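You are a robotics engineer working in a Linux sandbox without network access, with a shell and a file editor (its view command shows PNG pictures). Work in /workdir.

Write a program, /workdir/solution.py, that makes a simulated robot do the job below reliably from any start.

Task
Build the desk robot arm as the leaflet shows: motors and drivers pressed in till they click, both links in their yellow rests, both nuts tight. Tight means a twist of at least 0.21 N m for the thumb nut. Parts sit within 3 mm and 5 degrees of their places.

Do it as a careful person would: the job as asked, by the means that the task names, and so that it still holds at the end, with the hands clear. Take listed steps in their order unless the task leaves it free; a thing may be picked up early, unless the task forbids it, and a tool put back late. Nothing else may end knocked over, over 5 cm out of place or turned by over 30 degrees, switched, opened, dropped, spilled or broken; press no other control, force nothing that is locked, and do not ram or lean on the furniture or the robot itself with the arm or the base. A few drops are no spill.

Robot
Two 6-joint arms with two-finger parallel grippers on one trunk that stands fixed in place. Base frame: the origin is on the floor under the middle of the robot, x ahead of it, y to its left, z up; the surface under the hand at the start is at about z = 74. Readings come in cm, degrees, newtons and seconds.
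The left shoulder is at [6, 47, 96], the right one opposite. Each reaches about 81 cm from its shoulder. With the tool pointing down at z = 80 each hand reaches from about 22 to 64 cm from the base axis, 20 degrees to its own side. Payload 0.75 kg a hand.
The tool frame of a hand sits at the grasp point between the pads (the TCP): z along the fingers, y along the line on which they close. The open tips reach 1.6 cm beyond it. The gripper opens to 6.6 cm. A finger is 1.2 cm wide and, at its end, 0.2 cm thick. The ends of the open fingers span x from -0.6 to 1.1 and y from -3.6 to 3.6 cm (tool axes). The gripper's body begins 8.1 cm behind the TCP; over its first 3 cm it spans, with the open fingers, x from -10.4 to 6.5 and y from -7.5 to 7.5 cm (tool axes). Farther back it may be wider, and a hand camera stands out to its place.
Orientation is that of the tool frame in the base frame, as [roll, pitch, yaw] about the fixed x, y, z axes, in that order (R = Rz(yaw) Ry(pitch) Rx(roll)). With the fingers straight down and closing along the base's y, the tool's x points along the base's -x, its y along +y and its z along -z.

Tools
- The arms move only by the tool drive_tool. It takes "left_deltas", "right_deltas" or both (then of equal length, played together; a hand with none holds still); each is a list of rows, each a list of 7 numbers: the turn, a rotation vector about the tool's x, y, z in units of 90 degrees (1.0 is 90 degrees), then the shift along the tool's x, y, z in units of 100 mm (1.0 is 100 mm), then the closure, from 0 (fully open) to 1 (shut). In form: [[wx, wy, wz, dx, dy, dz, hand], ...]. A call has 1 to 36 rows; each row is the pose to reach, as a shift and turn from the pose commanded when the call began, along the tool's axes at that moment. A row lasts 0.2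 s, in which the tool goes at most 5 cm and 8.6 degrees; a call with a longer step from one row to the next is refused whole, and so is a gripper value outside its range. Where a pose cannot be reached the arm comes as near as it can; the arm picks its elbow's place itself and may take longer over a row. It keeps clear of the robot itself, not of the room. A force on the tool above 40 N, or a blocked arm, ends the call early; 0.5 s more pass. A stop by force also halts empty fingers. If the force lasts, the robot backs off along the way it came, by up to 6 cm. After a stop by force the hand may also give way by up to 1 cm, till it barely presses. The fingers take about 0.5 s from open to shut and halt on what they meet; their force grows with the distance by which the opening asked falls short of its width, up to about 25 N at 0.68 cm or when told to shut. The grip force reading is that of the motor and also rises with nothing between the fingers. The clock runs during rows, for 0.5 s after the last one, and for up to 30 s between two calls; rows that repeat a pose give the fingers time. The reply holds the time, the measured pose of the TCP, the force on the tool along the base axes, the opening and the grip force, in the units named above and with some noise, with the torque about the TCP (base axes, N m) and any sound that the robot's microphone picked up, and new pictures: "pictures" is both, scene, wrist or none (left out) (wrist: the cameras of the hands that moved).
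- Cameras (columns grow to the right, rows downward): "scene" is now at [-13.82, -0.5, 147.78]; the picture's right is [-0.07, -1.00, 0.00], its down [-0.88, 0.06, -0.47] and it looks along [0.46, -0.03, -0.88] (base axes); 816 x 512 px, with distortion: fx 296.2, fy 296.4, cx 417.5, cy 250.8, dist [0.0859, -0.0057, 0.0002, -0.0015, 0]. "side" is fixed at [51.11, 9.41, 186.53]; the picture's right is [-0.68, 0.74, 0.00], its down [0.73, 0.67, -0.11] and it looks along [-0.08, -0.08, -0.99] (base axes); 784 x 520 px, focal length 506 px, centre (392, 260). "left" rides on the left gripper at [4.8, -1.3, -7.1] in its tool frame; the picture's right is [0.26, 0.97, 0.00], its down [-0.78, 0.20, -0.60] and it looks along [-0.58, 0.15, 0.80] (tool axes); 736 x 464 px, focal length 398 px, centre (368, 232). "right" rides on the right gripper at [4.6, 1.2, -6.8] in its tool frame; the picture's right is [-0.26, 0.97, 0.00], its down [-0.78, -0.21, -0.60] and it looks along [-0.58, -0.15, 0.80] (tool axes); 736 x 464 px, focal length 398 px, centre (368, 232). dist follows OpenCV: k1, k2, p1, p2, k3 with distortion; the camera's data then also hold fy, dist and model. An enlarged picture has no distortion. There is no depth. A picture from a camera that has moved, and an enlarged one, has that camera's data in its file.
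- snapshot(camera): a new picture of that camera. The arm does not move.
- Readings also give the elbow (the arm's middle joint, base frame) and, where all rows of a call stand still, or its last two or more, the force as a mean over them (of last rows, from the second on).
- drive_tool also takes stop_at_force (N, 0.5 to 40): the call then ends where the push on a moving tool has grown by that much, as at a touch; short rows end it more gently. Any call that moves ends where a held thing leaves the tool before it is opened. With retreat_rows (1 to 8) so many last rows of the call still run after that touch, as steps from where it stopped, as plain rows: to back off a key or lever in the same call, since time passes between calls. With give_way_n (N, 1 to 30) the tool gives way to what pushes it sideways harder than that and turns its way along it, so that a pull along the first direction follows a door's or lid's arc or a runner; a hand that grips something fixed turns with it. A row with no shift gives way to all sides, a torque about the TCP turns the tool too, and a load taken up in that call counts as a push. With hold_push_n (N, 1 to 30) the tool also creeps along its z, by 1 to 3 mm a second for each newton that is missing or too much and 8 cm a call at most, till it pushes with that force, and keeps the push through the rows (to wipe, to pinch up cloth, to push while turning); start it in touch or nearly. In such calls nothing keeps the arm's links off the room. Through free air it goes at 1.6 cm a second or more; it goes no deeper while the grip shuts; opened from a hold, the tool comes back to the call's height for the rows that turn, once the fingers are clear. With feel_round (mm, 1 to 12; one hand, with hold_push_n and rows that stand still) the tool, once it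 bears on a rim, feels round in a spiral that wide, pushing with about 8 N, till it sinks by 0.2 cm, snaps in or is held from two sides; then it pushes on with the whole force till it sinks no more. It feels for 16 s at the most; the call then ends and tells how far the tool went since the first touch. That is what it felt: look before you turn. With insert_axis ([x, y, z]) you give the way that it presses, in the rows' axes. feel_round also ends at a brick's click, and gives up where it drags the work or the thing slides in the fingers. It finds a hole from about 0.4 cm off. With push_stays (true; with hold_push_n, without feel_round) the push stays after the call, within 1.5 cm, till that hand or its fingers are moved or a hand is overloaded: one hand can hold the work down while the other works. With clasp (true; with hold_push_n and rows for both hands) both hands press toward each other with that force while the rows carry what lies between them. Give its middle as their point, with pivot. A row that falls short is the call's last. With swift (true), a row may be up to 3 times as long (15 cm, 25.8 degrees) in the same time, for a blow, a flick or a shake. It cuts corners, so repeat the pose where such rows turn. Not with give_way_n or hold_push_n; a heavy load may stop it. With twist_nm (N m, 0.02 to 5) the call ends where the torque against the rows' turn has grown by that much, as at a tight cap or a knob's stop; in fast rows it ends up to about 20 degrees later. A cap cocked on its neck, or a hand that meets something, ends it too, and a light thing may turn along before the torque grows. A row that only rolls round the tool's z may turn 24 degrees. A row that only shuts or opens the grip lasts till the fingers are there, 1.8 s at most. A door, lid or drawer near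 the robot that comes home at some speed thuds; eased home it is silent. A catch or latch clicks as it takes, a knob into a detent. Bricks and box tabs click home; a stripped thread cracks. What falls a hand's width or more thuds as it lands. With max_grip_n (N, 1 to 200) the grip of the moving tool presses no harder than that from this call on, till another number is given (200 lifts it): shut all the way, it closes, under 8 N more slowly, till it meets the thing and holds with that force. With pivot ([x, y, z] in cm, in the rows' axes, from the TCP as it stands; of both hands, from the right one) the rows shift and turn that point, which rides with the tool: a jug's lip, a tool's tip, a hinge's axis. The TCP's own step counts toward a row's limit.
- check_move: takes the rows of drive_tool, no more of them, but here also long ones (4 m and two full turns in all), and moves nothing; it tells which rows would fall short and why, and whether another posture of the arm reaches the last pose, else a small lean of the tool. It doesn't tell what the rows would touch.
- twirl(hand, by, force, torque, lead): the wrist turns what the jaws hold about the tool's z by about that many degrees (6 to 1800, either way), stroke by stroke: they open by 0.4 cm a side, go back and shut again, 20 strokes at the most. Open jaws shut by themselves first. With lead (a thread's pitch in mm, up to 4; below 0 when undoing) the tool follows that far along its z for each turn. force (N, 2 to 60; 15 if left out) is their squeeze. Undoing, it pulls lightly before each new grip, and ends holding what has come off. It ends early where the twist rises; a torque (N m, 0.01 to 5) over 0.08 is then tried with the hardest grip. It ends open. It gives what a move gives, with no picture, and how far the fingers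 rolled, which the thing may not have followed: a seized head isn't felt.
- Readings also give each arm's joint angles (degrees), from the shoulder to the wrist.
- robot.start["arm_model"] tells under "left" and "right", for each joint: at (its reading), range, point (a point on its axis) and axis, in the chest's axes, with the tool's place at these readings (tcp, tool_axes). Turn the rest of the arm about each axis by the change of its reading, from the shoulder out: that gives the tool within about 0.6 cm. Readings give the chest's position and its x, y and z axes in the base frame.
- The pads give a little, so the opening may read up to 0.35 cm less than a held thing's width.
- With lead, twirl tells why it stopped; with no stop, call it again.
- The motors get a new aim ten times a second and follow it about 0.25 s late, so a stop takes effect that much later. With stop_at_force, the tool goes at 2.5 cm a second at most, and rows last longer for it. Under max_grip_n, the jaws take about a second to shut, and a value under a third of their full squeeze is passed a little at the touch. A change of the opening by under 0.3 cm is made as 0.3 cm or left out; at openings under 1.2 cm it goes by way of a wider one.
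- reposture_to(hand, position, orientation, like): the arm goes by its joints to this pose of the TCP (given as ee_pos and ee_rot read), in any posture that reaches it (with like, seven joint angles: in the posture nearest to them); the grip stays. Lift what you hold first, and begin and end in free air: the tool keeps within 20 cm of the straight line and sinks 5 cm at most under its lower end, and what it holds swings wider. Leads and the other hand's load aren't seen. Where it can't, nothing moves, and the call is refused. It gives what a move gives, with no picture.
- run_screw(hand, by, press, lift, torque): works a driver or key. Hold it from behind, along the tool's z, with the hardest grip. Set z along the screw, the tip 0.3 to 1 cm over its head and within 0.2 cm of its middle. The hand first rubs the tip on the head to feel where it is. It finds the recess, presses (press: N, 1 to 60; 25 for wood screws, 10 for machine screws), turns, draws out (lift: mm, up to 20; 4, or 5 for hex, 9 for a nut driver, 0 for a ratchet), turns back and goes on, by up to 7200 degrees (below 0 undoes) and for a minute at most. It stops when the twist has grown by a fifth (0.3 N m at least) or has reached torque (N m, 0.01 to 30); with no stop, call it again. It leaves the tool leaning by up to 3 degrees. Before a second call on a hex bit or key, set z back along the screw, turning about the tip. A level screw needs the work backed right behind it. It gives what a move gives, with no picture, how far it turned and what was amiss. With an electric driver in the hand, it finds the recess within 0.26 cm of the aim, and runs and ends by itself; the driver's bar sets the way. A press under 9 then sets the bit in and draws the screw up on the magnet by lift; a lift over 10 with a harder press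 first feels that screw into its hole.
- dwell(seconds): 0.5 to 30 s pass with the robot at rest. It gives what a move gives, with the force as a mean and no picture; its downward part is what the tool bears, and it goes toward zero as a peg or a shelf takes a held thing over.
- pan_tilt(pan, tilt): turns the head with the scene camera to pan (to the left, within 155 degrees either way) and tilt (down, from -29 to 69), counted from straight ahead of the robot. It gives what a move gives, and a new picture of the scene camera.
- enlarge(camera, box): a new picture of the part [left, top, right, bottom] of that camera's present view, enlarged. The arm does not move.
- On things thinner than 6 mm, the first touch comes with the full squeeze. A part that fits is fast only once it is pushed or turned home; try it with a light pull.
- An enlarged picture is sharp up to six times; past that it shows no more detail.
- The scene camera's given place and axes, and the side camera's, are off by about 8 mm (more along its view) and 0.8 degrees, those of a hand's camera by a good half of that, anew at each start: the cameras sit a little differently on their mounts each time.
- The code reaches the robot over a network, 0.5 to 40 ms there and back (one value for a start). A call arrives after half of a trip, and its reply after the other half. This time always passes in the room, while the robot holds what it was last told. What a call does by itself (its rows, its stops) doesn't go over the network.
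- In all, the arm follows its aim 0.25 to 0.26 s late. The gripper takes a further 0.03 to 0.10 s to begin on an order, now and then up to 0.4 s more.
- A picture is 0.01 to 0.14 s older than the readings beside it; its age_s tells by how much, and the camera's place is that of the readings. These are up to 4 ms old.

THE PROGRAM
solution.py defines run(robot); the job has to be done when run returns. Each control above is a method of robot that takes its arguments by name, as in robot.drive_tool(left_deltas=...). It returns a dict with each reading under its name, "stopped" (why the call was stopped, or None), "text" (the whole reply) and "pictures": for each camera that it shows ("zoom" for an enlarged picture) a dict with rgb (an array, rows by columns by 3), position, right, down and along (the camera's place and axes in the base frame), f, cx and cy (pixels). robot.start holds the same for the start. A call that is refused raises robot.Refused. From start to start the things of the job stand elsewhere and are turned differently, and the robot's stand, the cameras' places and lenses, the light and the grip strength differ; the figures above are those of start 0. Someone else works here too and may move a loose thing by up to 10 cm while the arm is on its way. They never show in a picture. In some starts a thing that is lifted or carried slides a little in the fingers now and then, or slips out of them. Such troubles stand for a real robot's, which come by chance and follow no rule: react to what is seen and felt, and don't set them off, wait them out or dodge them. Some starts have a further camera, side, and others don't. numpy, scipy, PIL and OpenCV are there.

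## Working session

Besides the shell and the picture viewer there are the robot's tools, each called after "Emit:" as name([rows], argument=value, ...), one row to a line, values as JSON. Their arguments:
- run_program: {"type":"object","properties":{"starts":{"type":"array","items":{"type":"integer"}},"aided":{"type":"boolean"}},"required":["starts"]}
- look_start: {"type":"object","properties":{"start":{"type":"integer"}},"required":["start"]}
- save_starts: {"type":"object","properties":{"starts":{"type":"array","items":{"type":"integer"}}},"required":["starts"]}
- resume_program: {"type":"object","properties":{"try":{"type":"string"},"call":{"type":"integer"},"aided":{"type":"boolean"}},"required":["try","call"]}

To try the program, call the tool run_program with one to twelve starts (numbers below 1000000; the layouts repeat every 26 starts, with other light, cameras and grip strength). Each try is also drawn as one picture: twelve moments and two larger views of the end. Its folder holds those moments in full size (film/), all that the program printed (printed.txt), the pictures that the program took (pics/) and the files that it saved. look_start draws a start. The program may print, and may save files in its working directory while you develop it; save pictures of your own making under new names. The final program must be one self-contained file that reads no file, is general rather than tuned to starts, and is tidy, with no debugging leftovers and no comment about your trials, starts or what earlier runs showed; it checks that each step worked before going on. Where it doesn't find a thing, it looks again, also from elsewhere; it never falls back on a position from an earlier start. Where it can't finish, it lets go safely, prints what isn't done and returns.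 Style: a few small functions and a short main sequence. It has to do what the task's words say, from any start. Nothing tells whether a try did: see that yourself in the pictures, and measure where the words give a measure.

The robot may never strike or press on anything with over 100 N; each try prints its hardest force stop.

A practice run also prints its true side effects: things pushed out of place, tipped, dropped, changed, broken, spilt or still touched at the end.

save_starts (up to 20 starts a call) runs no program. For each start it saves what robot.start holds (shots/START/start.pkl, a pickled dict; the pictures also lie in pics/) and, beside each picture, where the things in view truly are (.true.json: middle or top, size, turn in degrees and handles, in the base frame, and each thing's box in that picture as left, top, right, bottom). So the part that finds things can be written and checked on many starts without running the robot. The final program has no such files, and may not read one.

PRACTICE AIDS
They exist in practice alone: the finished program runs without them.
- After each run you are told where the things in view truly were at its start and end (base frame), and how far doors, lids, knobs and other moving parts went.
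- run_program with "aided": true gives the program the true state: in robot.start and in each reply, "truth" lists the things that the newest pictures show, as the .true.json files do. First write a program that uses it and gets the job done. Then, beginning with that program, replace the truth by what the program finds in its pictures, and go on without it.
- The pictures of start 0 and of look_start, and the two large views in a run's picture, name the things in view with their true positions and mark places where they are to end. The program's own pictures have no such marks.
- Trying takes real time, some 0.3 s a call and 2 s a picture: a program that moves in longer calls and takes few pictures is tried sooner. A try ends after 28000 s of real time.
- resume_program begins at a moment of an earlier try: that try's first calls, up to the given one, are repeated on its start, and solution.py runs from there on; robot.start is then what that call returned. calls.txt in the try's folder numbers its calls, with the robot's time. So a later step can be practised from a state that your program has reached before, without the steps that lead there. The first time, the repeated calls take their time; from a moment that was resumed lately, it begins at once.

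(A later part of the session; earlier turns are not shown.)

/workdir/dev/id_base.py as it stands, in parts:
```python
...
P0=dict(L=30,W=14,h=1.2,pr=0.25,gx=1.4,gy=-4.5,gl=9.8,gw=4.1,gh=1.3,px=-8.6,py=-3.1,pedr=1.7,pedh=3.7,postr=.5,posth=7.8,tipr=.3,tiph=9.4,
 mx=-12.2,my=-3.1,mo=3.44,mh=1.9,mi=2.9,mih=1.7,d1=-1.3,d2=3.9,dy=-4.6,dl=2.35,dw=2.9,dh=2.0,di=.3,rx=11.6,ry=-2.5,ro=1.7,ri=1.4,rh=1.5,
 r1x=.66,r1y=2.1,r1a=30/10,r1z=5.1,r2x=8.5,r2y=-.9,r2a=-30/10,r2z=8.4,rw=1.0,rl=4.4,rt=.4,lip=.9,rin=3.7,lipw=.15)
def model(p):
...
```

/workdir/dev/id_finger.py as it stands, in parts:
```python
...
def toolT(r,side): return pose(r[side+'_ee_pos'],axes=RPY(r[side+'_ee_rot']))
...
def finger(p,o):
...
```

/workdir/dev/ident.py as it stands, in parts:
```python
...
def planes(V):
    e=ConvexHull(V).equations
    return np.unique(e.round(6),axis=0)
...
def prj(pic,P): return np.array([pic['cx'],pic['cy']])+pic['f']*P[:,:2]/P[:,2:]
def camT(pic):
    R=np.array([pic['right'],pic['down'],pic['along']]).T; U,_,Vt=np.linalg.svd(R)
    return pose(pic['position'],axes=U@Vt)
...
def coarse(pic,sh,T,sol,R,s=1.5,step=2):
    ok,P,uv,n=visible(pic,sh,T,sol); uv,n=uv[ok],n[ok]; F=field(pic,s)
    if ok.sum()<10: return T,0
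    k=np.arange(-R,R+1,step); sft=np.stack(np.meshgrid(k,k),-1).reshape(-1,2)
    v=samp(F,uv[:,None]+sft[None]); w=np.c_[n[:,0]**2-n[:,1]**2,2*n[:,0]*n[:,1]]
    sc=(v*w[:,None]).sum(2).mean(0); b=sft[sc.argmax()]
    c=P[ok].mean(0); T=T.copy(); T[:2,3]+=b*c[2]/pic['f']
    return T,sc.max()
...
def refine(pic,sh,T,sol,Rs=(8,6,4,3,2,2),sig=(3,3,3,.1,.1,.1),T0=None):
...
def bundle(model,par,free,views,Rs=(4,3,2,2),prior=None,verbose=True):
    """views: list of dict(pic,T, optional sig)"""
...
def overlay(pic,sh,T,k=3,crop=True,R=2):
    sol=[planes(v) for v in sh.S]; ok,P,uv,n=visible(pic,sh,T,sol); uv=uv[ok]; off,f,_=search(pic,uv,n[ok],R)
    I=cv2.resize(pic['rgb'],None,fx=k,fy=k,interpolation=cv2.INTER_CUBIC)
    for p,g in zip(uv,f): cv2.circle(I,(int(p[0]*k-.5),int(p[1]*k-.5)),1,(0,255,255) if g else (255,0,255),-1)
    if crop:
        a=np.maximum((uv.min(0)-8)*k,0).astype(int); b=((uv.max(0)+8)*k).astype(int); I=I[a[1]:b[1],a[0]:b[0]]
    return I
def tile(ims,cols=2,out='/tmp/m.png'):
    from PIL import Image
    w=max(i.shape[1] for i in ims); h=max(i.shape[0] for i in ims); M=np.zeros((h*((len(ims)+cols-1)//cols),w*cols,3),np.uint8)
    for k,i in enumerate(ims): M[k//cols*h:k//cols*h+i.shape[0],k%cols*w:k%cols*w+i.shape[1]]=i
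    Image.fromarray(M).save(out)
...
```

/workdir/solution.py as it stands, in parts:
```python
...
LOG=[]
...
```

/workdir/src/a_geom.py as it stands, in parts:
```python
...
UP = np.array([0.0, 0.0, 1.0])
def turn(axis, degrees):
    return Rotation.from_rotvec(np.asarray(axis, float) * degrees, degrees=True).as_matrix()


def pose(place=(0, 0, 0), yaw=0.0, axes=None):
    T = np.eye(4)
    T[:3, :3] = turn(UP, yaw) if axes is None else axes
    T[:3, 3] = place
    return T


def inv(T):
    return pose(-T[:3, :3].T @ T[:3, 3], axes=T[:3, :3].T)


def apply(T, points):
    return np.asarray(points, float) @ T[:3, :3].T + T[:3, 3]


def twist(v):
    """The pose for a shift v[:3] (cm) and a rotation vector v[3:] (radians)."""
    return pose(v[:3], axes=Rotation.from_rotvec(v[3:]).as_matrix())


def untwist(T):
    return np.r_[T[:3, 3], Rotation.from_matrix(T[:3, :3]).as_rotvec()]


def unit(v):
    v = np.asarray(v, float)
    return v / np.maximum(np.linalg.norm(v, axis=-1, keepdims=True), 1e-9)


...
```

```bash
cd /workdir/dev
cat >> id_finger.py <<'EOF'
FP=dict(xa=.76,xb=-.24,zt=1.62,yi=0.0,th=.165,xa2=1.59,xb2=-1.73,yi2=.415,th2=1.57)
def fmask(pic,T,o,grow=4):
    m=np.zeros(pic['rgb'].shape[:2],np.uint8)
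    def sec(g,z,x0,x1,y0,y1): return [[x,g*(o/2+y),z] for x in(x0,x1) for y in(y0,y1)]
    for g in(1,-1):
        a=sec(g,1.62,-.24,.76,0,.17); b=sec(g,-2.5,-1.73,1.59,.41,1.99); c=sec(g,-3.4,-2.1,2.6,.5,2.45); d=sec(g,-6,-3,2.9,.7,2.7)
        for P in(a+b,b+c+d):
            Q=apply(T,P); Q[:,2]=np.maximum(Q[:,2],.3)
            cv2.fillConvexPoly(m,cv2.convexHull(prj(pic,Q).round().astype(np.int32)),1)
    return cv2.dilate(m,np.ones((2*grow+1,)*2,np.uint8))>0
def calib(pic,T0,o):
    sh=finger(FP,o); sh.E=sh.E[sh.tag!='in+']; sol=[planes(v) for v in sh.S]; best=None
    p2=dict(pic,rgb=np.clip(pic['rgb'],40,110)); p2.pop('mask',None); p2.pop('g',None)
    for d in np.arange(-1.2,1.3,.3):
        T=T0.copy(); T[:3,3]+=unit(T[:3,3])*d
        T,sc=coarse(p2,sh,T,sol,69,3,3)
        if best is None or sc>best[0]: best=(sc,T)
    sig=(.5,.5,.5,.004,.004,.004)
    T,q,n=refine(p2,sh,best[1],sol,(8,6,4),sig,T0)
    p2=dict(pic); p2.pop('mask',None)
    return refine(p2,sh,T,sol,(3,2,2),sig,T0)
EOF
cat > /tmp/b2.py <<'EOF'
import sys; sys.path.insert(0,'/workdir/dev')
from id_base import *
from id_finger import calib,fmask,toolT
par,_=pickle.load(open('/workdir/dev/base_views.pkl','rb'))
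for k in('h','gh','pedh','posth','tiph','mh','mih','dh','rh','r1z','r2z'): par[k]+=0.28
par.update(pr=.25,rt=.4,h=1.5,tiph=9.4,r1z=4.9,r2z=8.4)
views=[]; sh=model(par); sol=[planes(v) for v in sh.S]
for run in('009_start10','009_start6'):
    log=pickle.load(open(f'/workdir/runs/{run}/log.pkl','rb')); b=log[0]['truth'][0]; TB=pose((*b['centre'][:2],74),b['yaw'])
    for side in('left','right'):
        rs=[r for r in log[1:] if r['cmd'][0]==side]
        cs=[calib(r['pictures'][side],inv(camT(r['pictures'][side]))@toolT(r,side),6.6) for r in rs[:6]]
        X=np.array([inv(c[0])[:3,3] for c in cs]); print(X.mean(0).round(2),X.std(0).round(3),[round(c[1],2) for c in cs])
        TC=max(cs,key=lambda c:c[1])[0]; mask=fmask(rs[0]['pictures'][side],TC,6.6)
        corr=np.eye(4)
        for r in rs:
            pic=r['pictures'][side]; pic['mask']=mask; T0=TC@inv(toolT(r,side))@TB
            best=None
            for yaw,dz in((0,0),(-4,0),(4,0),(0,1.5),(0,-1.5),(-4,1.5),(4,1.5),(-4,-1.5),(4,-1.5)):
                T,sc=coarse(pic,sh,T0@pose((0,0,dz),yaw=yaw),sol,66,2.5,3); T,q,n=refine(pic,sh,T,sol,(10,8,6,4,3,2))
                if best is None or q>best[1]: best=(T,q,n)
                if q>.85: break
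            print(f'{best[1]:.2f}',end=' ')
            views.append(dict(pic=pic,T=best[0],q=best[1],r={k:v for k,v in r.items() if k!='pictures'},side=side,run=run,TB=TB,TC=TC,am=log[0]['arm_model']))
            for k in list(pic):
                if k[0]=='F': del pic[k]
        print()
par=bundle(model,par,[k for k in P0 if k not in('L','W','tiph','lipw','posth','rin')],[v for v in views if v['q']>0.7],(3,3,2,2,2,2))
for v in views: v['pic'].pop('g',None)
pickle.dump((par,views),open('/workdir/dev/base_views.pkl','wb'))
I=views[4]['pic']['rgb'].copy(); I[views[4]['pic']['mask']]+=40
I2=views[20]['pic']['rgb'].copy(); I2[views[20]['pic']['mask']]+=40
tile([I,I2])
EOF
time python3 /tmp/b2.py
```

```text
[ 5.7  -2.05 -7.56] [0.002 0.006 0.002] [np.float64(1.0), np.float64(1.0), np.float64(0.96), np.float64(1.0), np.float64(0.95), np.float64(1.0)]
0.82 0.84 0.81 0.90 0.80 0.82 0.81 0.82 0.91 0.89 0.88 0.84 0.86 0.83 0.90 0.83 
[ 4.51  0.94 -7.44] [0.002 0.004 0.003] [np.float64(0.98), np.float64(1.0), np.float64(1.0), np.float64(0.99), np.float64(0.99), np.float64(1.0)]
0.76 0.87 0.77 0.83 0.84 0.77 0.85 0.81 0.78 0.86 0.86 0.89 0.88 0.87 0.85 0.78 
[ 4.45 -1.01 -6.83] [0.001 0.003 0.002] [np.float64(0.99), np.float64(1.0), np.float64(1.0), np.float64(1.0), np.float64(0.96), np.float64(1.0)]
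0.81 0.85 0.93 0.80 0.85 0.78 0.82 0.87 0.89 0.85 0.84 0.87 0.86 0.85 0.83 0.83 
[ 3.4   1.07 -6.65] [0.133 0.125 0.164] [np.float64(0.56), np.float64(0.62), np.float64(0.7), np.float64(0.39), np.float64(0.43), np.float64(0.59)]
0.85 0.78 0.85 0.84 0.78 0.81 0.84 0.75 0.92 0.85 0.87 0.85 0.89 0.81 0.79 0.87 
h=1.482, pr=0.605, gx=1.378, gy=-4.597, gl=9.513, gw=3.962, gh=1.559, px=-8.489, py=-2.994, pedr=1.835, pedh=3.917, postr=0.489, tipr=0.298, mx=-12.113, my=-2.998, mo=3.499, mh=1.979, mi=2.959, mih=1.729, d1=-1.210, d2=3.973, dy=-4.596, dl=2.280, dw=2.874, dh=2.232, di=0.299, rx=11.361, ry=-2.507, ro=1.749, ri=1.327, rh=1.831, r1x=0.879, r1y=2.289, r1a=3.012, r1z=4.852, r2x=8.368, r2y=-0.880, r2a=-2.994, r2z=8.380, rw=1.202, rl=4.392, rt=0.545, lip=0.862
plate: n2892 f1.00 m0.00 s0.08; green: n2660 f1.00 m0.01 s0.23; pedtop: n1784 f1.00 m0.06 s0.13; pedside: n576 f0.93 m-0.27 s0.41; pedbot: n706 f0.66 m-0.08 s0.22; post: n981 f0.98 m-0.00 s0.14; tip: n598 f0.99 m-0.00 s0.10; mo: n1207 f1.00 m0.01 s0.07; mi: n936 f0.99 m0.03 s0.34; dtop: n2247 f0.99 m-0.00 s0.12; dbot: n973 f1.00 m-0.03 s0.16; din: n1121 f1.00 m0.01 s0.08; rbot: n1359 f0.95 m-0.02 s0.25; rtop: n2026 f1.00 m0.00 s0.09; rlip: n612 f1.00 m0.21 s0.50; rvert: n936 f0.89 m-0.01 s0.33; ringo: n811 f0.99 m-0.02 s0.17; ringi: n478 f0.98 m-0.01 s0.11; ringb: n448 f0.97 m0.03 s0.11
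real	0m37.256s
user	0m37.619s
sys	0m0.774s
```

View /tmp/m.png

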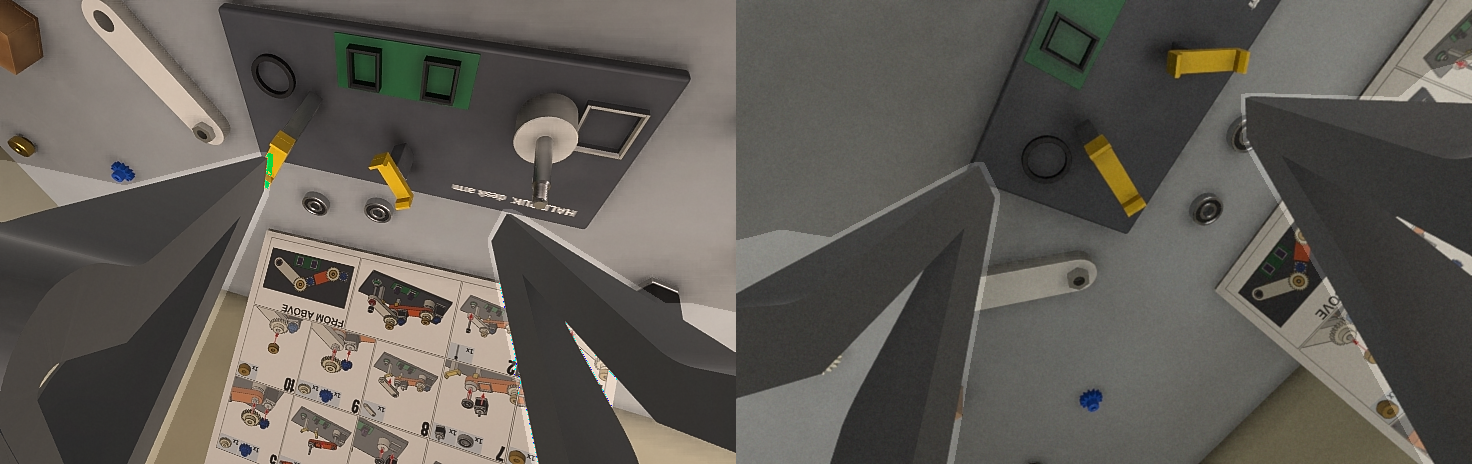

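```bash
cd /workdir/dev; cat > /tmp/k1.py <<'EOF'
import sys; sys.path.insert(0,'/workdir/dev')
from id_finger import *
par,views=pickle.load(open('/workdir/dev/base_views.pkl','rb'))
v=views[50]; sh=finger(FP,6.6); pic=dict(v['pic']); pic.pop('mask')
tile([overlay(pic,sh,v['TC'],1,False),overlay(pic,sh,inv(camT(pic))@toolT(v['r'],'right'),1,False)])
for v in views[::2]:
    Tt=v['TB']@inv(v['T'])@v['TC']; Tr=toolT(v['r'],v['side'])
    print(v['run'][4:],v['side'],np.round(v['r'][v['side']+'_joint angles'])[[0,1,3,4,5,6]],((Tt-Tr)[:3,3]).round(2),Rotation.from_matrix(Tt[:3,:3]@Tr[:3,:3].T).as_rotvec(degrees=True).round(1))
EOF
python3 /tmp/k1.py
```

```text
start10 left [56. 24. 82. -3. 57. 68.] [-0.16 -0.24  0.01] [-1.5  0.5  0.9]
start10 left [65. 35. 51. -6. 78. 70.] [-0.19 -0.22 -0.01] [-1.4  0.7  0.6]
start10 left [ 63.  22.  86. -10.  50.  54.] [-0.19 -0.21  0.02] [-1.3  0.7  0.8]
start10 left [ 57.  20. 100.  -7.  39.  56.] [-0.17 -0.18  0.05] [-1.4  0.4  1. ]
start10 left [ 46.  26.  65.   0.  83. -47.] [-0.06 -0.2  -0.08] [-1.2 -0.2  0.9]
start10 left [  42.   19.   83.    1.   60. -108.] [-0.01 -0.16  0.07] [-1.5 -0.5  1.1]
start10 left [55. 28. 67. -2. 73. 44.] [-0.12 -0.25  0.  ] [-1.3  0.5  0.8]
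start10 left [ 49.  35.  54.   0.  89. -49.] [-0.07 -0.18 -0.08] [-1.2 -0.2  0.8]
start10 right [ 49.  10. 108.  -3.  36. -13.] [-0.22  0.61  0.19] [-0.6 -2.7  3.9]
start10 right [57. 30. 68. -4. 67. 54.] [-0.14  0.6   0.15] [-0.  -2.8  3.2]
start10 right [ 53.  21.  85.  -2.  61. 101.] [-0.06  0.55  0.16] [-0.2 -2.6  3.5]
start10 right [ 53.  42.  54.  -2.  72. -93.] [-0.03  0.65  0.12] [-0.7 -2.5  3.2]
start10 right [ 58.  16. 102. -12.  34.  45.] [-0.44  0.77  0.27] [-0.1 -2.7  4. ]
start10 right [ 46.  26.  77.  -0.  66. -55.] [-0.02  0.52  0.07] [-0.7 -2.4  3.4]
start10 right [48. 21. 89. -1. 59. 15.] [-0.08  0.53  0.11] [-0.4 -2.3  3.7]
start10 right [ 54.  27.  80.  -4.  54. -40.] [-0.17  0.62  0.2 ] [-0.5 -2.5  3.7]
start6 left [56. 28. 77. -3. 59. 68.] [ 0.06  0.05 -0.2 ] [-0.3  0.3  1.8]
start6 left [52. 41. 45. -0. 90. 11.] [ 0.09  0.11 -0.2 ] [-0.1  0.3  1.8]
start6 left [60. 39. 49. -4. 77. 17.] [ 0.05  0.08 -0.2 ] [-0.2  0.6  1.8]
start6 left [ 44.  19.  96.   1.  41. -93.] [ 0.22  0.08 -0.15] [-0.4  0.8  1.6]
start6 left [ 50.  39.  53.  -1.  75. -72.] [ 0.11  0.08 -0.21] [-0.2  0.5  1.8]
start6 left [ 55.  27.  81.  -6.  47. -83.] [ 0.18  0.1  -0.23] [-0.4  0.8  1.7]
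start6 left [ 50.  21.  93.  -2.  51. -28.] [ 0.18  0.12 -0.17] [-0.3  0.5  1.8]
start6 left [ 50.  36.  61.  -1.  73. -77.] [ 0.15  0.08 -0.2 ] [-0.1  0.4  1.8]
start6 right [50. 30. 71. -0. 76. 34.] [ 0.48  0.39 -0.97] [-2.8 -2.8  2.5]
start6 right [ 47.  26.  82.  -1.  57. -55.] [ 0.05  0.53 -0.91] [-3.9 -2.7  3. ]
start6 right [ 46.  35.  66.   0.  70. -62.] [ 0.09  0.37 -0.94] [-4.  -2.7  2.6]
start6 right [ 43.  21.  76.   0.  78. -54.] [ 0.15  0.28 -0.88] [-4.  -2.4  2.3]
start6 right [49. 15. 81. -1. 71. 46.] [ 0.64  0.52 -0.83] [-3.  -2.9  2.3]
start6 right [ 63.  16. 102. -15.  36.  71.] [ 0.27  1.04 -0.68] [-2.1 -3.6  3.9]
start6 right [50. 21. 77. -1. 70. -9.] [ 0.33  0.54 -0.91] [-3.4 -2.7  2.4]
start6 right [ 58.  21.  91. -10.  41. 112.] [ 0.42  0.8  -0.7 ] [-2.4 -3.8  3.4]
```

View /tmp/m.png

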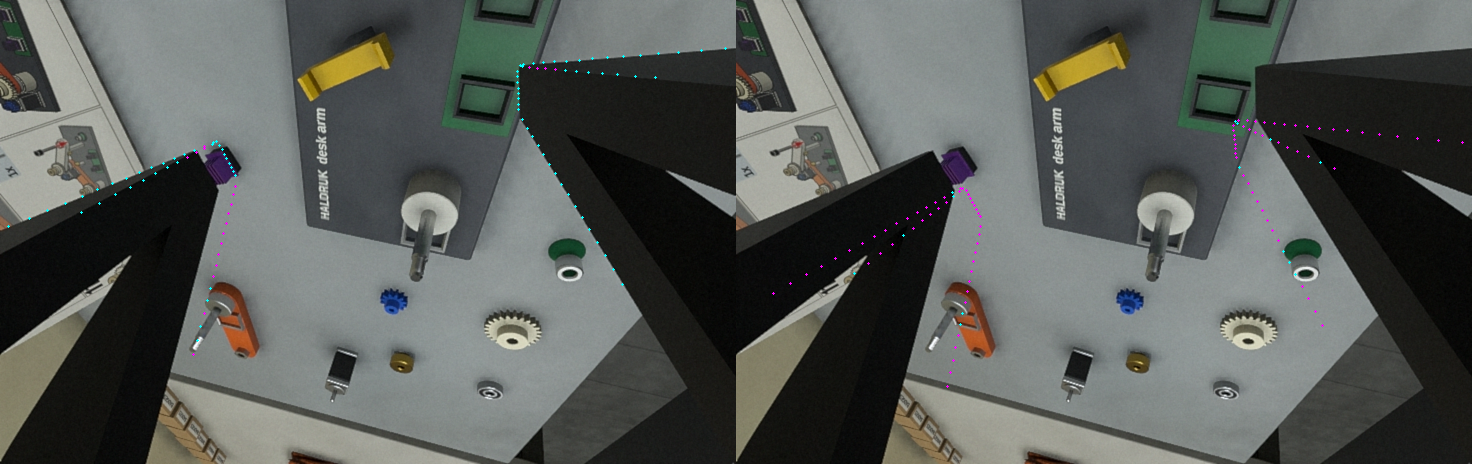

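```bash
cd /workdir/dev; sed -i 's/np.arange(-1.2,1.3,.3)/np.arange(-2.1,2.2,.3)/; s/coarse(p2,sh,T,sol,69,3,3)/coarse(p2,sh,T,sol,90,3,3)/' id_finger.py; cat > kin.py <<'EOF'
from id_finger import *
J=[0,1,3,4,5,6]
def chain(am,chest,q):
    T=pose(chest); fr=[]
    for j,qq in zip(J,q):
        a=unit(am['axis'][j]); p=np.array(am['point'][j]); fr.append((apply(T,p),T[:3,:3]@a))
        R=turn(a,qq-am['at'][j]); T=T@pose(p-R@p,axes=R)
    U,_,Vt=np.linalg.svd(np.array(am['tool_axes']).T)
    return T@pose(am['tcp'],axes=U@Vt),fr
def jacob(am,chest,q):
    T,fr=chain(am,chest,q); return T,np.array([np.r_[np.cross(a,T[:3,3]-p),a] for p,a in fr]).T*np.pi/180
def ik(am,chest,G,q):
    q=np.array(q,float)
    for _ in range(6):
        T,Jm=jacob(am,chest,q); e=np.r_[(G-T)[:3,3],Rotation.from_matrix(G[:3,:3]@T[:3,:3].T).as_rotvec()]
        q+=np.linalg.solve(Jm,e)
    return q
EOF
cat > /tmp/k2.py <<'EOF'
import sys; sys.path.insert(0,'/workdir/dev')
from kin import *
par,views=pickle.load(open('/workdir/dev/base_views.pkl','rb'))
v=views[50]; pic=dict(v['pic']); c=calib(pic,inv(camT(pic))@toolT(v['r'],'right'),6.6); print(inv(c[0])[:3,3],c[1])
for u in views[48:]: u['TC']=c[0]
chest=[0,0,96]
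E=[]
for v in views:
    s=v['side']; q=np.array(v['r'][s+'_joint angles'])[J]; Tr=toolT(v['r'],s)
    T,_=chain(v['am'][s],v['r']['chest position'],q); E.append(untwist(inv(T)@Tr))
    v['q']=ik(v['am'][s],v['r']['chest position'],Tr,q)
    v['Cg']=inv(Tr)@camT(v['pic'])
print('fk vs read',np.abs(E).max(0).round(3),np.std(E,0).round(4))
print('given cam in tool sd',np.std([untwist(inv(views[0]['Cg'])@v['Cg']) for v in views[:16]],0).round(4))
for run in('009_start10','009_start6'):
  V=[v for v in views if v['run']==run]
  for mode in(0,1,2):
    def res(x,show=False):
        TB=V[0]['TB']@pose((x[0],x[1],0),x[2]); out=[]
        for v in V:
            y=x[3:33] if v['side']=='left' else x[33:63]; q=v['q']; am=v['am'][v['side']]
            T0,fr=chain(am,chest,q)
            # gravity moments
            m=[((fr[1][0]+fr[2][0])/2,.8),((fr[2][0]+fr[4][0])/2,.9),((fr[4][0]+T0[:3,3])/2,.9)]
            tau=np.array([sum(np.cross(c-fr[j][0],[0,0,-w*.098])@fr[j][1] for c,w in m[k:]) for j,k in((1,0),(2,1),(3,2),(4,2))])
            dq=y[:6].copy()
            if mode>=1: dq[1:5]+=y[12:16]*tau
            T,_=chain(am,chest,q+dq)
            if mode>=2: T=twist(y[16:22]*[1,1,1,.017,.017,.017])@T
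            C=T@twist(y[6:12]*[1,1,1,.017,.017,.017])
            M=TB@inv(v['T'])@v['TC']
            out.append(np.r_[(M-C)[:3,3]*10,Rotation.from_matrix(M[:3,:3]@C[:3,:3].T).as_rotvec(degrees=True)])
        out=np.array(out)
        if show: return out
        pr=np.r_[[3]*6,[.1,.1,.1,.3,.3,.3],[.5]*4,[.3]*6,[1]*8]
        return np.r_[(out/[.3,.3,.3,.1,.1,.1]).ravel(),x[:3]/[.05,.05,.4],x[3:33]/pr,x[33:]/pr]
    s=least_squares(res,np.zeros(63),loss='soft_l1',f_scale=2); o=res(s.x,True)
    print(run,mode,'rms mm/deg L',o[:16].std(0).round(2),'R',o[16:].std(0).round(2),s.x[:3].round(2))
    for y in(s.x[3:33],s.x[33:]): print('   off',y[:6].round(2),'cam',y[6:12].round(2),'comp',y[12:16].round(2),'root',y[16:22].round(2))
EOF
time python3 /tmp/k2.py
```

```text
[ 3.34201423  1.09192337 -6.11256302] 0.9868421052631579
fk vs read [0.108 0.078 0.077 0.002 0.002 0.002] [0.0314 0.0321 0.032  0.0009 0.0007 0.001 ]
given cam in tool sd [0.0365 0.0204 0.0192 0.0008 0.0009 0.0007]
009_start10 0 rms mm/deg L [0.17 0.2  0.24 0.05 0.04 0.04] R [0.33 0.28 0.2  0.05 0.08 0.06] [ 0.11  0.16 -0.02]
   off [-0.15 -0.2   0.35  0.89 -1.26  0.63] cam [ 0.04 -0.01  0.07 -0.14  0.27 -0.01] comp [ 0.  0. -0.  0.] root [-0.  0.  0. -0. -0. -0.]
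   off [ 0.93 -0.12  0.21 -2.04 -1.48 -1.94] cam [ 0.03  0.01 -0.   -0.27  0.02 -0.02] comp [0. 0. 0. 0.] root [0. 0. 0. 0. 0. 0.]
009_start10 1 rms mm/deg L [0.19 0.21 0.21 0.05 0.04 0.04] R [0.32 0.26 0.18 0.05 0.08 0.06] [0.09 0.09 0.01]
   off [-0.09 -0.63  0.4   0.86 -1.27  0.73] cam [ 0.05 -0.02  0.13 -0.13  0.27 -0.01] comp [ 0.03  0.03 -0.03  0.06] root [ 0. -0. -0. -0. -0. -0.]
   off [ 0.99 -0.2   0.08 -2.05 -1.46 -1.92] cam [ 0.03  0.02 -0.02 -0.25  0.   -0.02] comp [ 0.    0.06  0.36 -0.31] root [0. 0. 0. 0. 0. 0.]
009_start10 2 rms mm/deg L [0.16 0.17 0.21 0.05 0.04 0.04] R [0.24 0.19 0.21 0.05 0.07 0.06] [0.   0.01 0.13]
   off [-0.17 -0.36  0.19  0.87 -1.17  0.57] cam [ 0.04 -0.01  0.03 -0.14  0.27 -0.01] comp [ 0.03 -0.01 -0.1   0.09] root [-0.25 -0.06 -0.06 -0.02  0.04  0.19]
   off [ 1.13 -0.39 -0.07 -2.16 -1.54 -2.07] cam [ 0.03  0.   -0.02 -0.24 -0.01 -0.02] comp [ 0.    0.12  0.37 -0.18] root [-0.31  0.17  0.03 -0.01  0.22 -0.21]
009_start6 0 rms mm/deg L [0.28 0.2  0.24 0.04 0.07 0.04] R [0.44 0.38 0.56 0.07 0.1  0.06] [ 0.22 -0.1   0.34]
   off [ 0.2   0.4  -0.29 -0.09  0.06  2.38] cam [ 0.03 -0.    0.    0.07  0.02 -0.02] comp [ 0.  0.  0. -0.] root [-0. -0. -0. -0. -0. -0.]
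   off [ 1.52  0.69 -0.34 -4.57  0.18 -0.87] cam [ 0.03 -0.01 -0.1  -0.13  0.27 -0.01] comp [0. 0. 0. 0.] root [0. 0. 0. 0. 0. 0.]
009_start6 1 rms mm/deg L [0.24 0.19 0.22 0.04 0.07 0.04] R [0.47 0.32 0.52 0.07 0.11 0.06] [ 0.16 -0.05  0.37]
   off [ 0.12  0.41 -0.41 -0.07  0.03  2.33] cam [ 0.04  0.    0.02  0.08  0.02 -0.02] comp [-0.01  0.04 -0.28  0.11] root [-0. -0. -0. -0.  0.  0.]
   off [ 1.52  1.03  0.18 -4.58  0.17 -0.89] cam [ 0.03 -0.01 -0.09 -0.17  0.29 -0.01] comp [-0.03 -0.19 -0.57  0.49] root [0. 0. 0. 0. 0. 0.]
009_start6 2 rms mm/deg L [0.16 0.15 0.18 0.04 0.06 0.03] R [0.29 0.11 0.28 0.05 0.1  0.06] [ 0.   -0.01  0.14]
   off [-0.01  0.21 -0.36  0.06 -0.01  2.08] cam [ 0.04  0.01  0.03  0.1   0.01 -0.02] comp [-0.    0.09  0.08 -0.06] root [ 0.19  0.25 -0.08  0.07 -0.09 -0.12]
   off [ 0.86  0.3   0.56 -4.14 -0.18 -1.18] cam [ 0.04 -0.   -0.04 -0.2   0.28 -0.01] comp [-0.   -0.06  0.06 -0.14] root [ 0.26 -0.07 -0.19 -0.37 -0.29  0.2 ]
real	2m9.632s
user	2m18.064s
sys	0m0.152s
```

```bash
cd /workdir/dev
cat > /tmp/k3.py <<'EOF'
import sys; sys.path.insert(0,'/workdir/dev')
from kin import *
np.set_printoptions(linewidth=200,suppress=True)
log=pickle.load(open('/workdir/runs/010_start10/log.pkl','rb'))
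am=pickle.load(open('/workdir/shots/10/start.pkl','rb'))['arm_model']['left']; chest=[0,0,96]
D=[];TA=[];Q=[]
for r in log:
    if r['tag'] in('stair0','stair','dwell'):
        q=ik(am,chest,toolT(r,'left'),np.array(r['left_joint angles'])[J]); qc=ik(am,chest,pose(r['cmd'][1],axes=r['cmd'][2]),q)
        T,Jm=jacob(am,chest,q); Jm=Jm*180/np.pi; Jm[:3]/=100
        D.append(qc-q); Q.append(qc); TA.append(-Jm.T@np.r_[r['left_wrist_force'],r['left_moment']])
D=np.array(D);TA=np.array(TA);Q=np.array(Q)
for k in range(0,len(D),2): print((Q[k]-Q[0]).round(2),D[k].round(2),TA[k].round(2))
for j in range(6):
    a,b=np.polyfit(D[:,j],TA[:,j],1); print(j,'kp Nm/rad',round(a*57.3,1),'zero at',round(-b/a,2),'res',np.std(TA[:,j]-a*D[:,j]-b).round(2),'range',D[:,j].min().round(2),D[:,j].max().round(2))
EOF
python3 /tmp/k3.py
```

```text
[0. 0. 0. 0. 0. 0.] [ 0.08  0.73 -0.6  -0.2   0.28  0.11] [ 0.38 -0.87 -3.17  0.16 -2.26  0.03]
[-0.15  0.34 -0.6  -0.    0.26 -0.15] [-0.04  0.66 -0.4  -0.2   0.13 -0.01] [-0.29 -1.01 -2.87 -0.2  -1.97 -0.04]
[-0.31  0.68 -1.21 -0.    0.53 -0.31] [-0.09  0.56 -0.43 -0.2   0.17 -0.16] [-0.17 -0.8  -3.13 -0.11 -2.28 -0.04]
[-0.46  1.03 -1.83 -0.    0.79 -0.46] [-0.11  0.41 -0.04 -0.2  -0.07 -0.18] [-0.56 -1.27 -3.26 -0.29 -2.23 -0.04]
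[-0.31  0.68 -1.21 -0.    0.53 -0.31] [ 0.06  0.06  0.56 -0.2  -0.33 -0.01] [-0.33  0.36  0.24 -0.18 -0.01 -0.01]
[-0.15  0.34 -0.6  -0.    0.26 -0.15] [ 0.08 -0.29  0.81 -0.2  -0.42  0.11] [-0.07  1.13  1.72 -0.04  0.84 -0.01]
[-0.  0. -0. -0.  0. -0.] [ 0.15 -0.58  0.72 -0.2  -0.54  0.17] [ 0.46  1.32  2.31  0.15  1.3  -0.02]
[ 0.16 -0.34  0.59  0.   -0.26  0.16] [ 0.17 -0.85  0.47 -0.3  -0.22  0.22] [0.07 1.41 2.71 0.06 1.59 0.05]
[ 0.16 -0.34  0.59  0.   -0.26  0.16] [ 0.18 -0.92  0.34 -0.3  -0.22  0.22] [-0.05  0.07  0.99  0.08  0.76  0.05]
[-0.  0. -0. -0.  0. -0.] [ 0.02 -0.52 -0.3  -0.3   0.12  0.07] [-0.56 -1.43 -1.88 -0.18 -0.89  0.  ]
[-0.16 -0.34  0.59 -0.   -0.26 -0.16] [-0.01 -0.84  0.34 -0.3  -0.2  -0.06] [-0.17  0.28  1.35 -0.04  0.95 -0.02]
[-0.31 -0.67  1.18 -0.   -0.51 -0.31] [-0.03 -1.16  0.38 -0.3  -0.12 -0.09] [ 0.3   0.43  2.4   0.12  1.79 -0.02]
[-0.47 -1.    1.75 -0.   -0.76 -0.47] [ 0.03 -1.48  0.62 -0.3  -0.34 -0.03] [-0.39  1.25  3.33 -0.1   2.21 -0.02]
[-0.31 -0.67  1.18 -0.   -0.51 -0.31] [ 0.18 -1.09 -0.01 -0.3  -0.01  0.13] [-0.1  -0.78 -0.56 -0.01 -0.09 -0.01]
[-0.16 -0.34  0.59 -0.   -0.26 -0.16] [ 0.24 -0.76 -0.38 -0.3   0.24  0.38] [-0.14 -1.75 -1.85  0.03 -0.65  0.04]
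[ 0. -0.  0. -0. -0. -0.] [ 0.24 -0.4  -0.24 -0.3   0.14  0.38] [ 0.01 -1.64 -2.68  0.06 -1.45  0.04]
[ 0.15  0.34 -0.6   0.    0.26  0.15] [ 0.2  -0.05 -0.29 -0.3   0.14  0.34] [-0.09 -1.71 -2.92 -0.01 -1.64  0.01]
[ 0.15  0.34 -0.6   0.    0.26  0.15] [ 0.13 -0.07 -0.18 -0.3   0.15  0.27] [ 0.04 -1.6  -2.5   0.06 -1.33 -0.01]
[-0.  0. -0. -0. -0. -0.] [-0.03 -0.42  0.48 -0.3  -0.15  0.11] [-0.29  0.07  0.35 -0.1   0.29  0.  ]
[-0.   -0.07 -0.26  0.    0.33  0.  ] [-0.01 -0.49  0.22 -0.3   0.08  0.14] [-0.35 -0.71 -1.06 -0.11 -0.46 -0.02]
[-0.   -0.14 -0.52  0.    0.66  0.  ] [ 0.01 -0.54 -0.06 -0.3   0.29  0.05] [-0.67 -0.7  -0.9  -0.21 -0.34  0.  ]
[-0.   -0.21 -0.79  0.    1.    0.  ] [ 0.03 -0.58 -0.34 -0.4   0.31  0.09] [ 0.04 -1.19 -1.58  0.04 -0.69 -0.01]
[-0.   -0.14 -0.52  0.    0.66  0.  ] [ 0.04 -0.55  0.07 -0.4  -0.13  0.09] [ 0.16 -0.02  0.58  0.08  0.48 -0.01]
[-0.   -0.07 -0.26  0.    0.33  0.  ] [ 0.04 -0.43  0.24 -0.4  -0.31  0.09] [-0.13  0.2   0.57 -0.03  0.28  0.02]
[ 0.  0.  0. -0. -0. -0.] [ 0.07 -0.4   0.56 -0.4  -0.47  0.13] [-0.06  0.55  0.85  0.    0.37 -0.01]
[ 0.    0.07  0.26 -0.   -0.33 -0.  ] [ 0.08 -0.39  0.77 -0.4  -0.38  0.14] [0.4  1.41 1.95 0.16 0.93 0.01]
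[ 0.    0.07  0.26 -0.   -0.33 -0.  ] [ 0.08 -0.32  0.49 -0.4  -0.17  0.14] [ 0.08  0.78  1.21  0.03  0.66 -0.  ]
[ 0.  0. -0.  0.  0. -0.] [ 0.08 -0.35  0.12 -0.4   0.23  0.15] [ 0.14 -0.2   0.17  0.11  0.37  0.05]
[-0.  0.  0. -0. -0. -0.] [ 0.08 -0.37  0.14 -0.4   0.12  0.14] [ 0.07 -0.02  0.19  0.05  0.25  0.  ]
[ 0.  0. -0. -0.  0. -0.] [ 0.09 -0.33  0.08 -0.4   0.05  0.15] [-0.02  0.12  0.18  0.04  0.16  0.02]
0 kp Nm/rad 51.5 zero at 0.14 res 0.27 range -0.14 0.27
1 kp Nm/rad -42.6 zero at -0.7 res 0.92 range -1.48 0.73
2 kp Nm/rad 250.1 zero at 0.21 res 0.85 range -0.6 0.81
3 kp Nm/rad -34.9 zero at -0.32 res 0.11 range -0.4 -0.2
4 kp Nm/rad -186.5 zero at -0.09 res 0.85 range -0.54 0.34
5 kp Nm/rad 6.1 zero at 0.08 res 0.02 range -0.21 0.42
```

```bash
cd /workdir; cat > /tmp/k4.py <<'EOF'
import sys; sys.path.insert(0,'/workdir/dev')
from kin import *
np.set_printoptions(linewidth=200,suppress=True)
log=pickle.load(open('/workdir/runs/009_start6/log.pkl','rb'))
qp=None
for r in log[1:]:
    s=r['cmd'][0]; am=log[0]['arm_model'][s]; chest=[0,0,96]
    q=ik(am,chest,toolT(r,s),np.array(r[s+'_joint angles'])[J]); qc=ik(am,chest,pose(r['cmd'][1],axes=r['cmd'][2]),q)
    print(s[0],(q-qp).round(0) if qp is not None else '',(qc-q).round(2)); qp=q
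EOF
python3 /tmp/k4.py
cat src/a_geom.py > solution.py; sed -n '/^J=/,$p' dev/kin.py >> solution.py; cat >> solution.py <<'EOF'
import pickle,time
def toolT(r,side): return pose(r[side+'_ee_pos'],axes=Rotation.from_euler('xyz',r[side+'_ee_rot'],degrees=True).as_matrix())
DOWN=np.diag([-1.,1,-1])
def run(robot):
    print(time.time())
    rng=np.random.default_rng(2); r=robot.start; am=r['arm_model']; chest=[0,0,96]; S=('left','right')
    cmd={s:toolT(r,s) for s in S}; LOG=[am]
    def go(G,n,hold=0):
        kw={}
        for s in S:
            d=untwist(inv(cmd[s])@G[s]); rows=[[*map(float,d[3:]*min(i/n,1)/(np.pi/2)),*map(float,d[:3]*min(i/n,1)/10),0] for i in range(1,n+1+hold)]
            kw[s+'_deltas']=rows; cmd[s]=G[s]
        return robot.drive_tool(pictures='none',**kw)
    for P in((45,15,90),(36,28,84)):
        r=go({s:pose((P[0],P[1]*g,P[2]),axes=turn(UP,-30*g)@DOWN) for s,g in zip(S,(1,-1))},12,2)
        qc={s:ik(am[s],chest,cmd[s],np.array(r[s+'_joint angles'])[J]) for s in S}; q0={s:qc[s].copy() for s in S}
        for k in range(45):
            for s in S:
                d=np.exp(rng.uniform(np.log(.15),np.log(2.2),6)); dev=qc[s]-q0[s]
                qc[s]=qc[s]+d*np.where(rng.uniform(-2,2,6)>dev,1,-1)
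            n=int(rng.choice([2,4])); hold=int(rng.choice([0,2]))
            r=go({s:chain(am[s],chest,qc[s])[0] for s in S},n,hold)
            LOG.append((r,{s:qc[s].copy() for s in S},n,hold,k))
    pickle.dump(LOG,open('log.pkl','wb'))
    print(time.time())
EOF
```

```text
l  [ 0.08  0.32 -0.17 -0.25 -0.35  0.4 ]
l [ -1.   0. -16.   2.  23.  -2.] [ 0.03  0.87 -1.15  0.09  0.62 -0.19]
l [ -3.  13. -15.   1.   8. -55.] [-0.15  0.3  -0.13 -0.04 -0.04 -0.31]
l [ 12. -16.  35. -10. -38.  44.] [ 0.01 -1.58  0.02  0.52 -0.15 -0.27]
l [ -4.  14. -32.   7.  25. -38.] [-0.12  0.22 -0.06  0.14 -0.01 -0.07]
l [ -2. -16.  46.  -3. -36.  40.] [-0.13 -1.38  0.2  -0.01 -0.2   0.05]
l [ -13.   -4.    1.    8.    0. -150.] [-0.12 -1.5  -0.35 -0.31  0.19  0.15]
l [  3.  11. -39.  -1.  45.  47.] [ 0.12  0.31 -0.13  0.06  0.02  0.14]
l [  3.   8.  -5.  -1. -11. -26.] [ 0.16  0.43 -0.15  0.17 -0.42 -0.22]
l [ -7. -16.  25.   3. -13. -36.] [ 0.04 -1.68  0.77 -0.33 -0.53  0.03]
l [ 13.   5.   3.  -7. -14.  24.] [ 0.23  0.42  0.51 -0.38 -0.53  0.43]
l [  1.   4. -21.   3.  29. 128.] [-0.11  0.63 -0.54  0.22  0.2   0.22]
l [ -6. -10.  33.   1. -24. -73.] [-0.13 -1.63  0.51  0.15 -0.43 -0.44]
l [ -0.  18. -48.   2.  42. -20.] [-0.22  0.81 -0.94 -0.04  0.36 -0.44]
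l [ -0.  -3.  15.  -1. -19. -28.] [-0.09 -2.09  0.84  0.03 -0.67 -0.19]
l [  9.  -7.  20.  -7. -26. 114.] [ 0.05 -1.84  0.6   0.13 -0.52  0.25]
r [ -9.   0. -10.   8.  29.  -3.] [ 0.03  0.25  0.08 -0.09 -0.12  0.  ]
r [  5.  -2.   1.  -3. -11.  18.] [ 0.17 -1.99  0.87 -0.23 -0.48  0.02]
r [  -9.   -2.   10.    2.   -9. -108.] [-0.09 -1.53  0.39  0.09 -0.42 -0.03]
r [  4.  -7.   7.  -1.   3. 154.] [ 0.06 -1.5   0.28  0.05  0.07  0.2 ]
r [  -5.   16.  -22.    2.   10. -161.] [-0.11  0.61 -0.42 -0.29 -0.   -0.16]
r [  5.   4.  -7.  -1.  -1. -34.] [ 0.23  0.37 -0.04 -0.12 -0.23 -0.17]
r [ -9. -18.  17.   2.   9.  41.] [-0.05 -1.28 -0.09 -0.01  0.35  0.37]
r [ 14.  -7.  29. -10. -45.  97.] [ 0.15 -0.84  0.65 -0.22 -0.41  0.48]
r [ -7.   1. -24.   9.  38.   4.] [-0.19  0.71 -0.54  0.13  0.12  0.16]
r [  -5.    9.   -1.    1.   -6. -103.] [-0.04  0.57 -0.18 -0.17 -0.33 -0.29]
r [ 18.  -9.  22. -15. -29. 128.] [ 0.16 -1.4   0.45  0.18 -0.11  0.14]
r [-16.   3.  -9.  15.  21. -57.] [-0.32  0.85 -0.82 -0.06  0.2  -0.55]
r [  3.   2. -15.  -1.  13. -22.] [ 0.13  0.61 -0.71 -0.26  0.24 -0.21]
r [  3.   4.   7.  -2. -18. -33.] [ 0.07  0.74  0.38  0.17 -0.19 -0.17]
r [  6.  -3.   7.  -7. -11. 155.] [ 0.13 -1.59  0.2   0.08 -0.04  0.19]
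r [  -7.   18.  -42.   10.   50. -130.] [ 0.14  0.43 -0.12 -0.22  0.01 -0.32]
```

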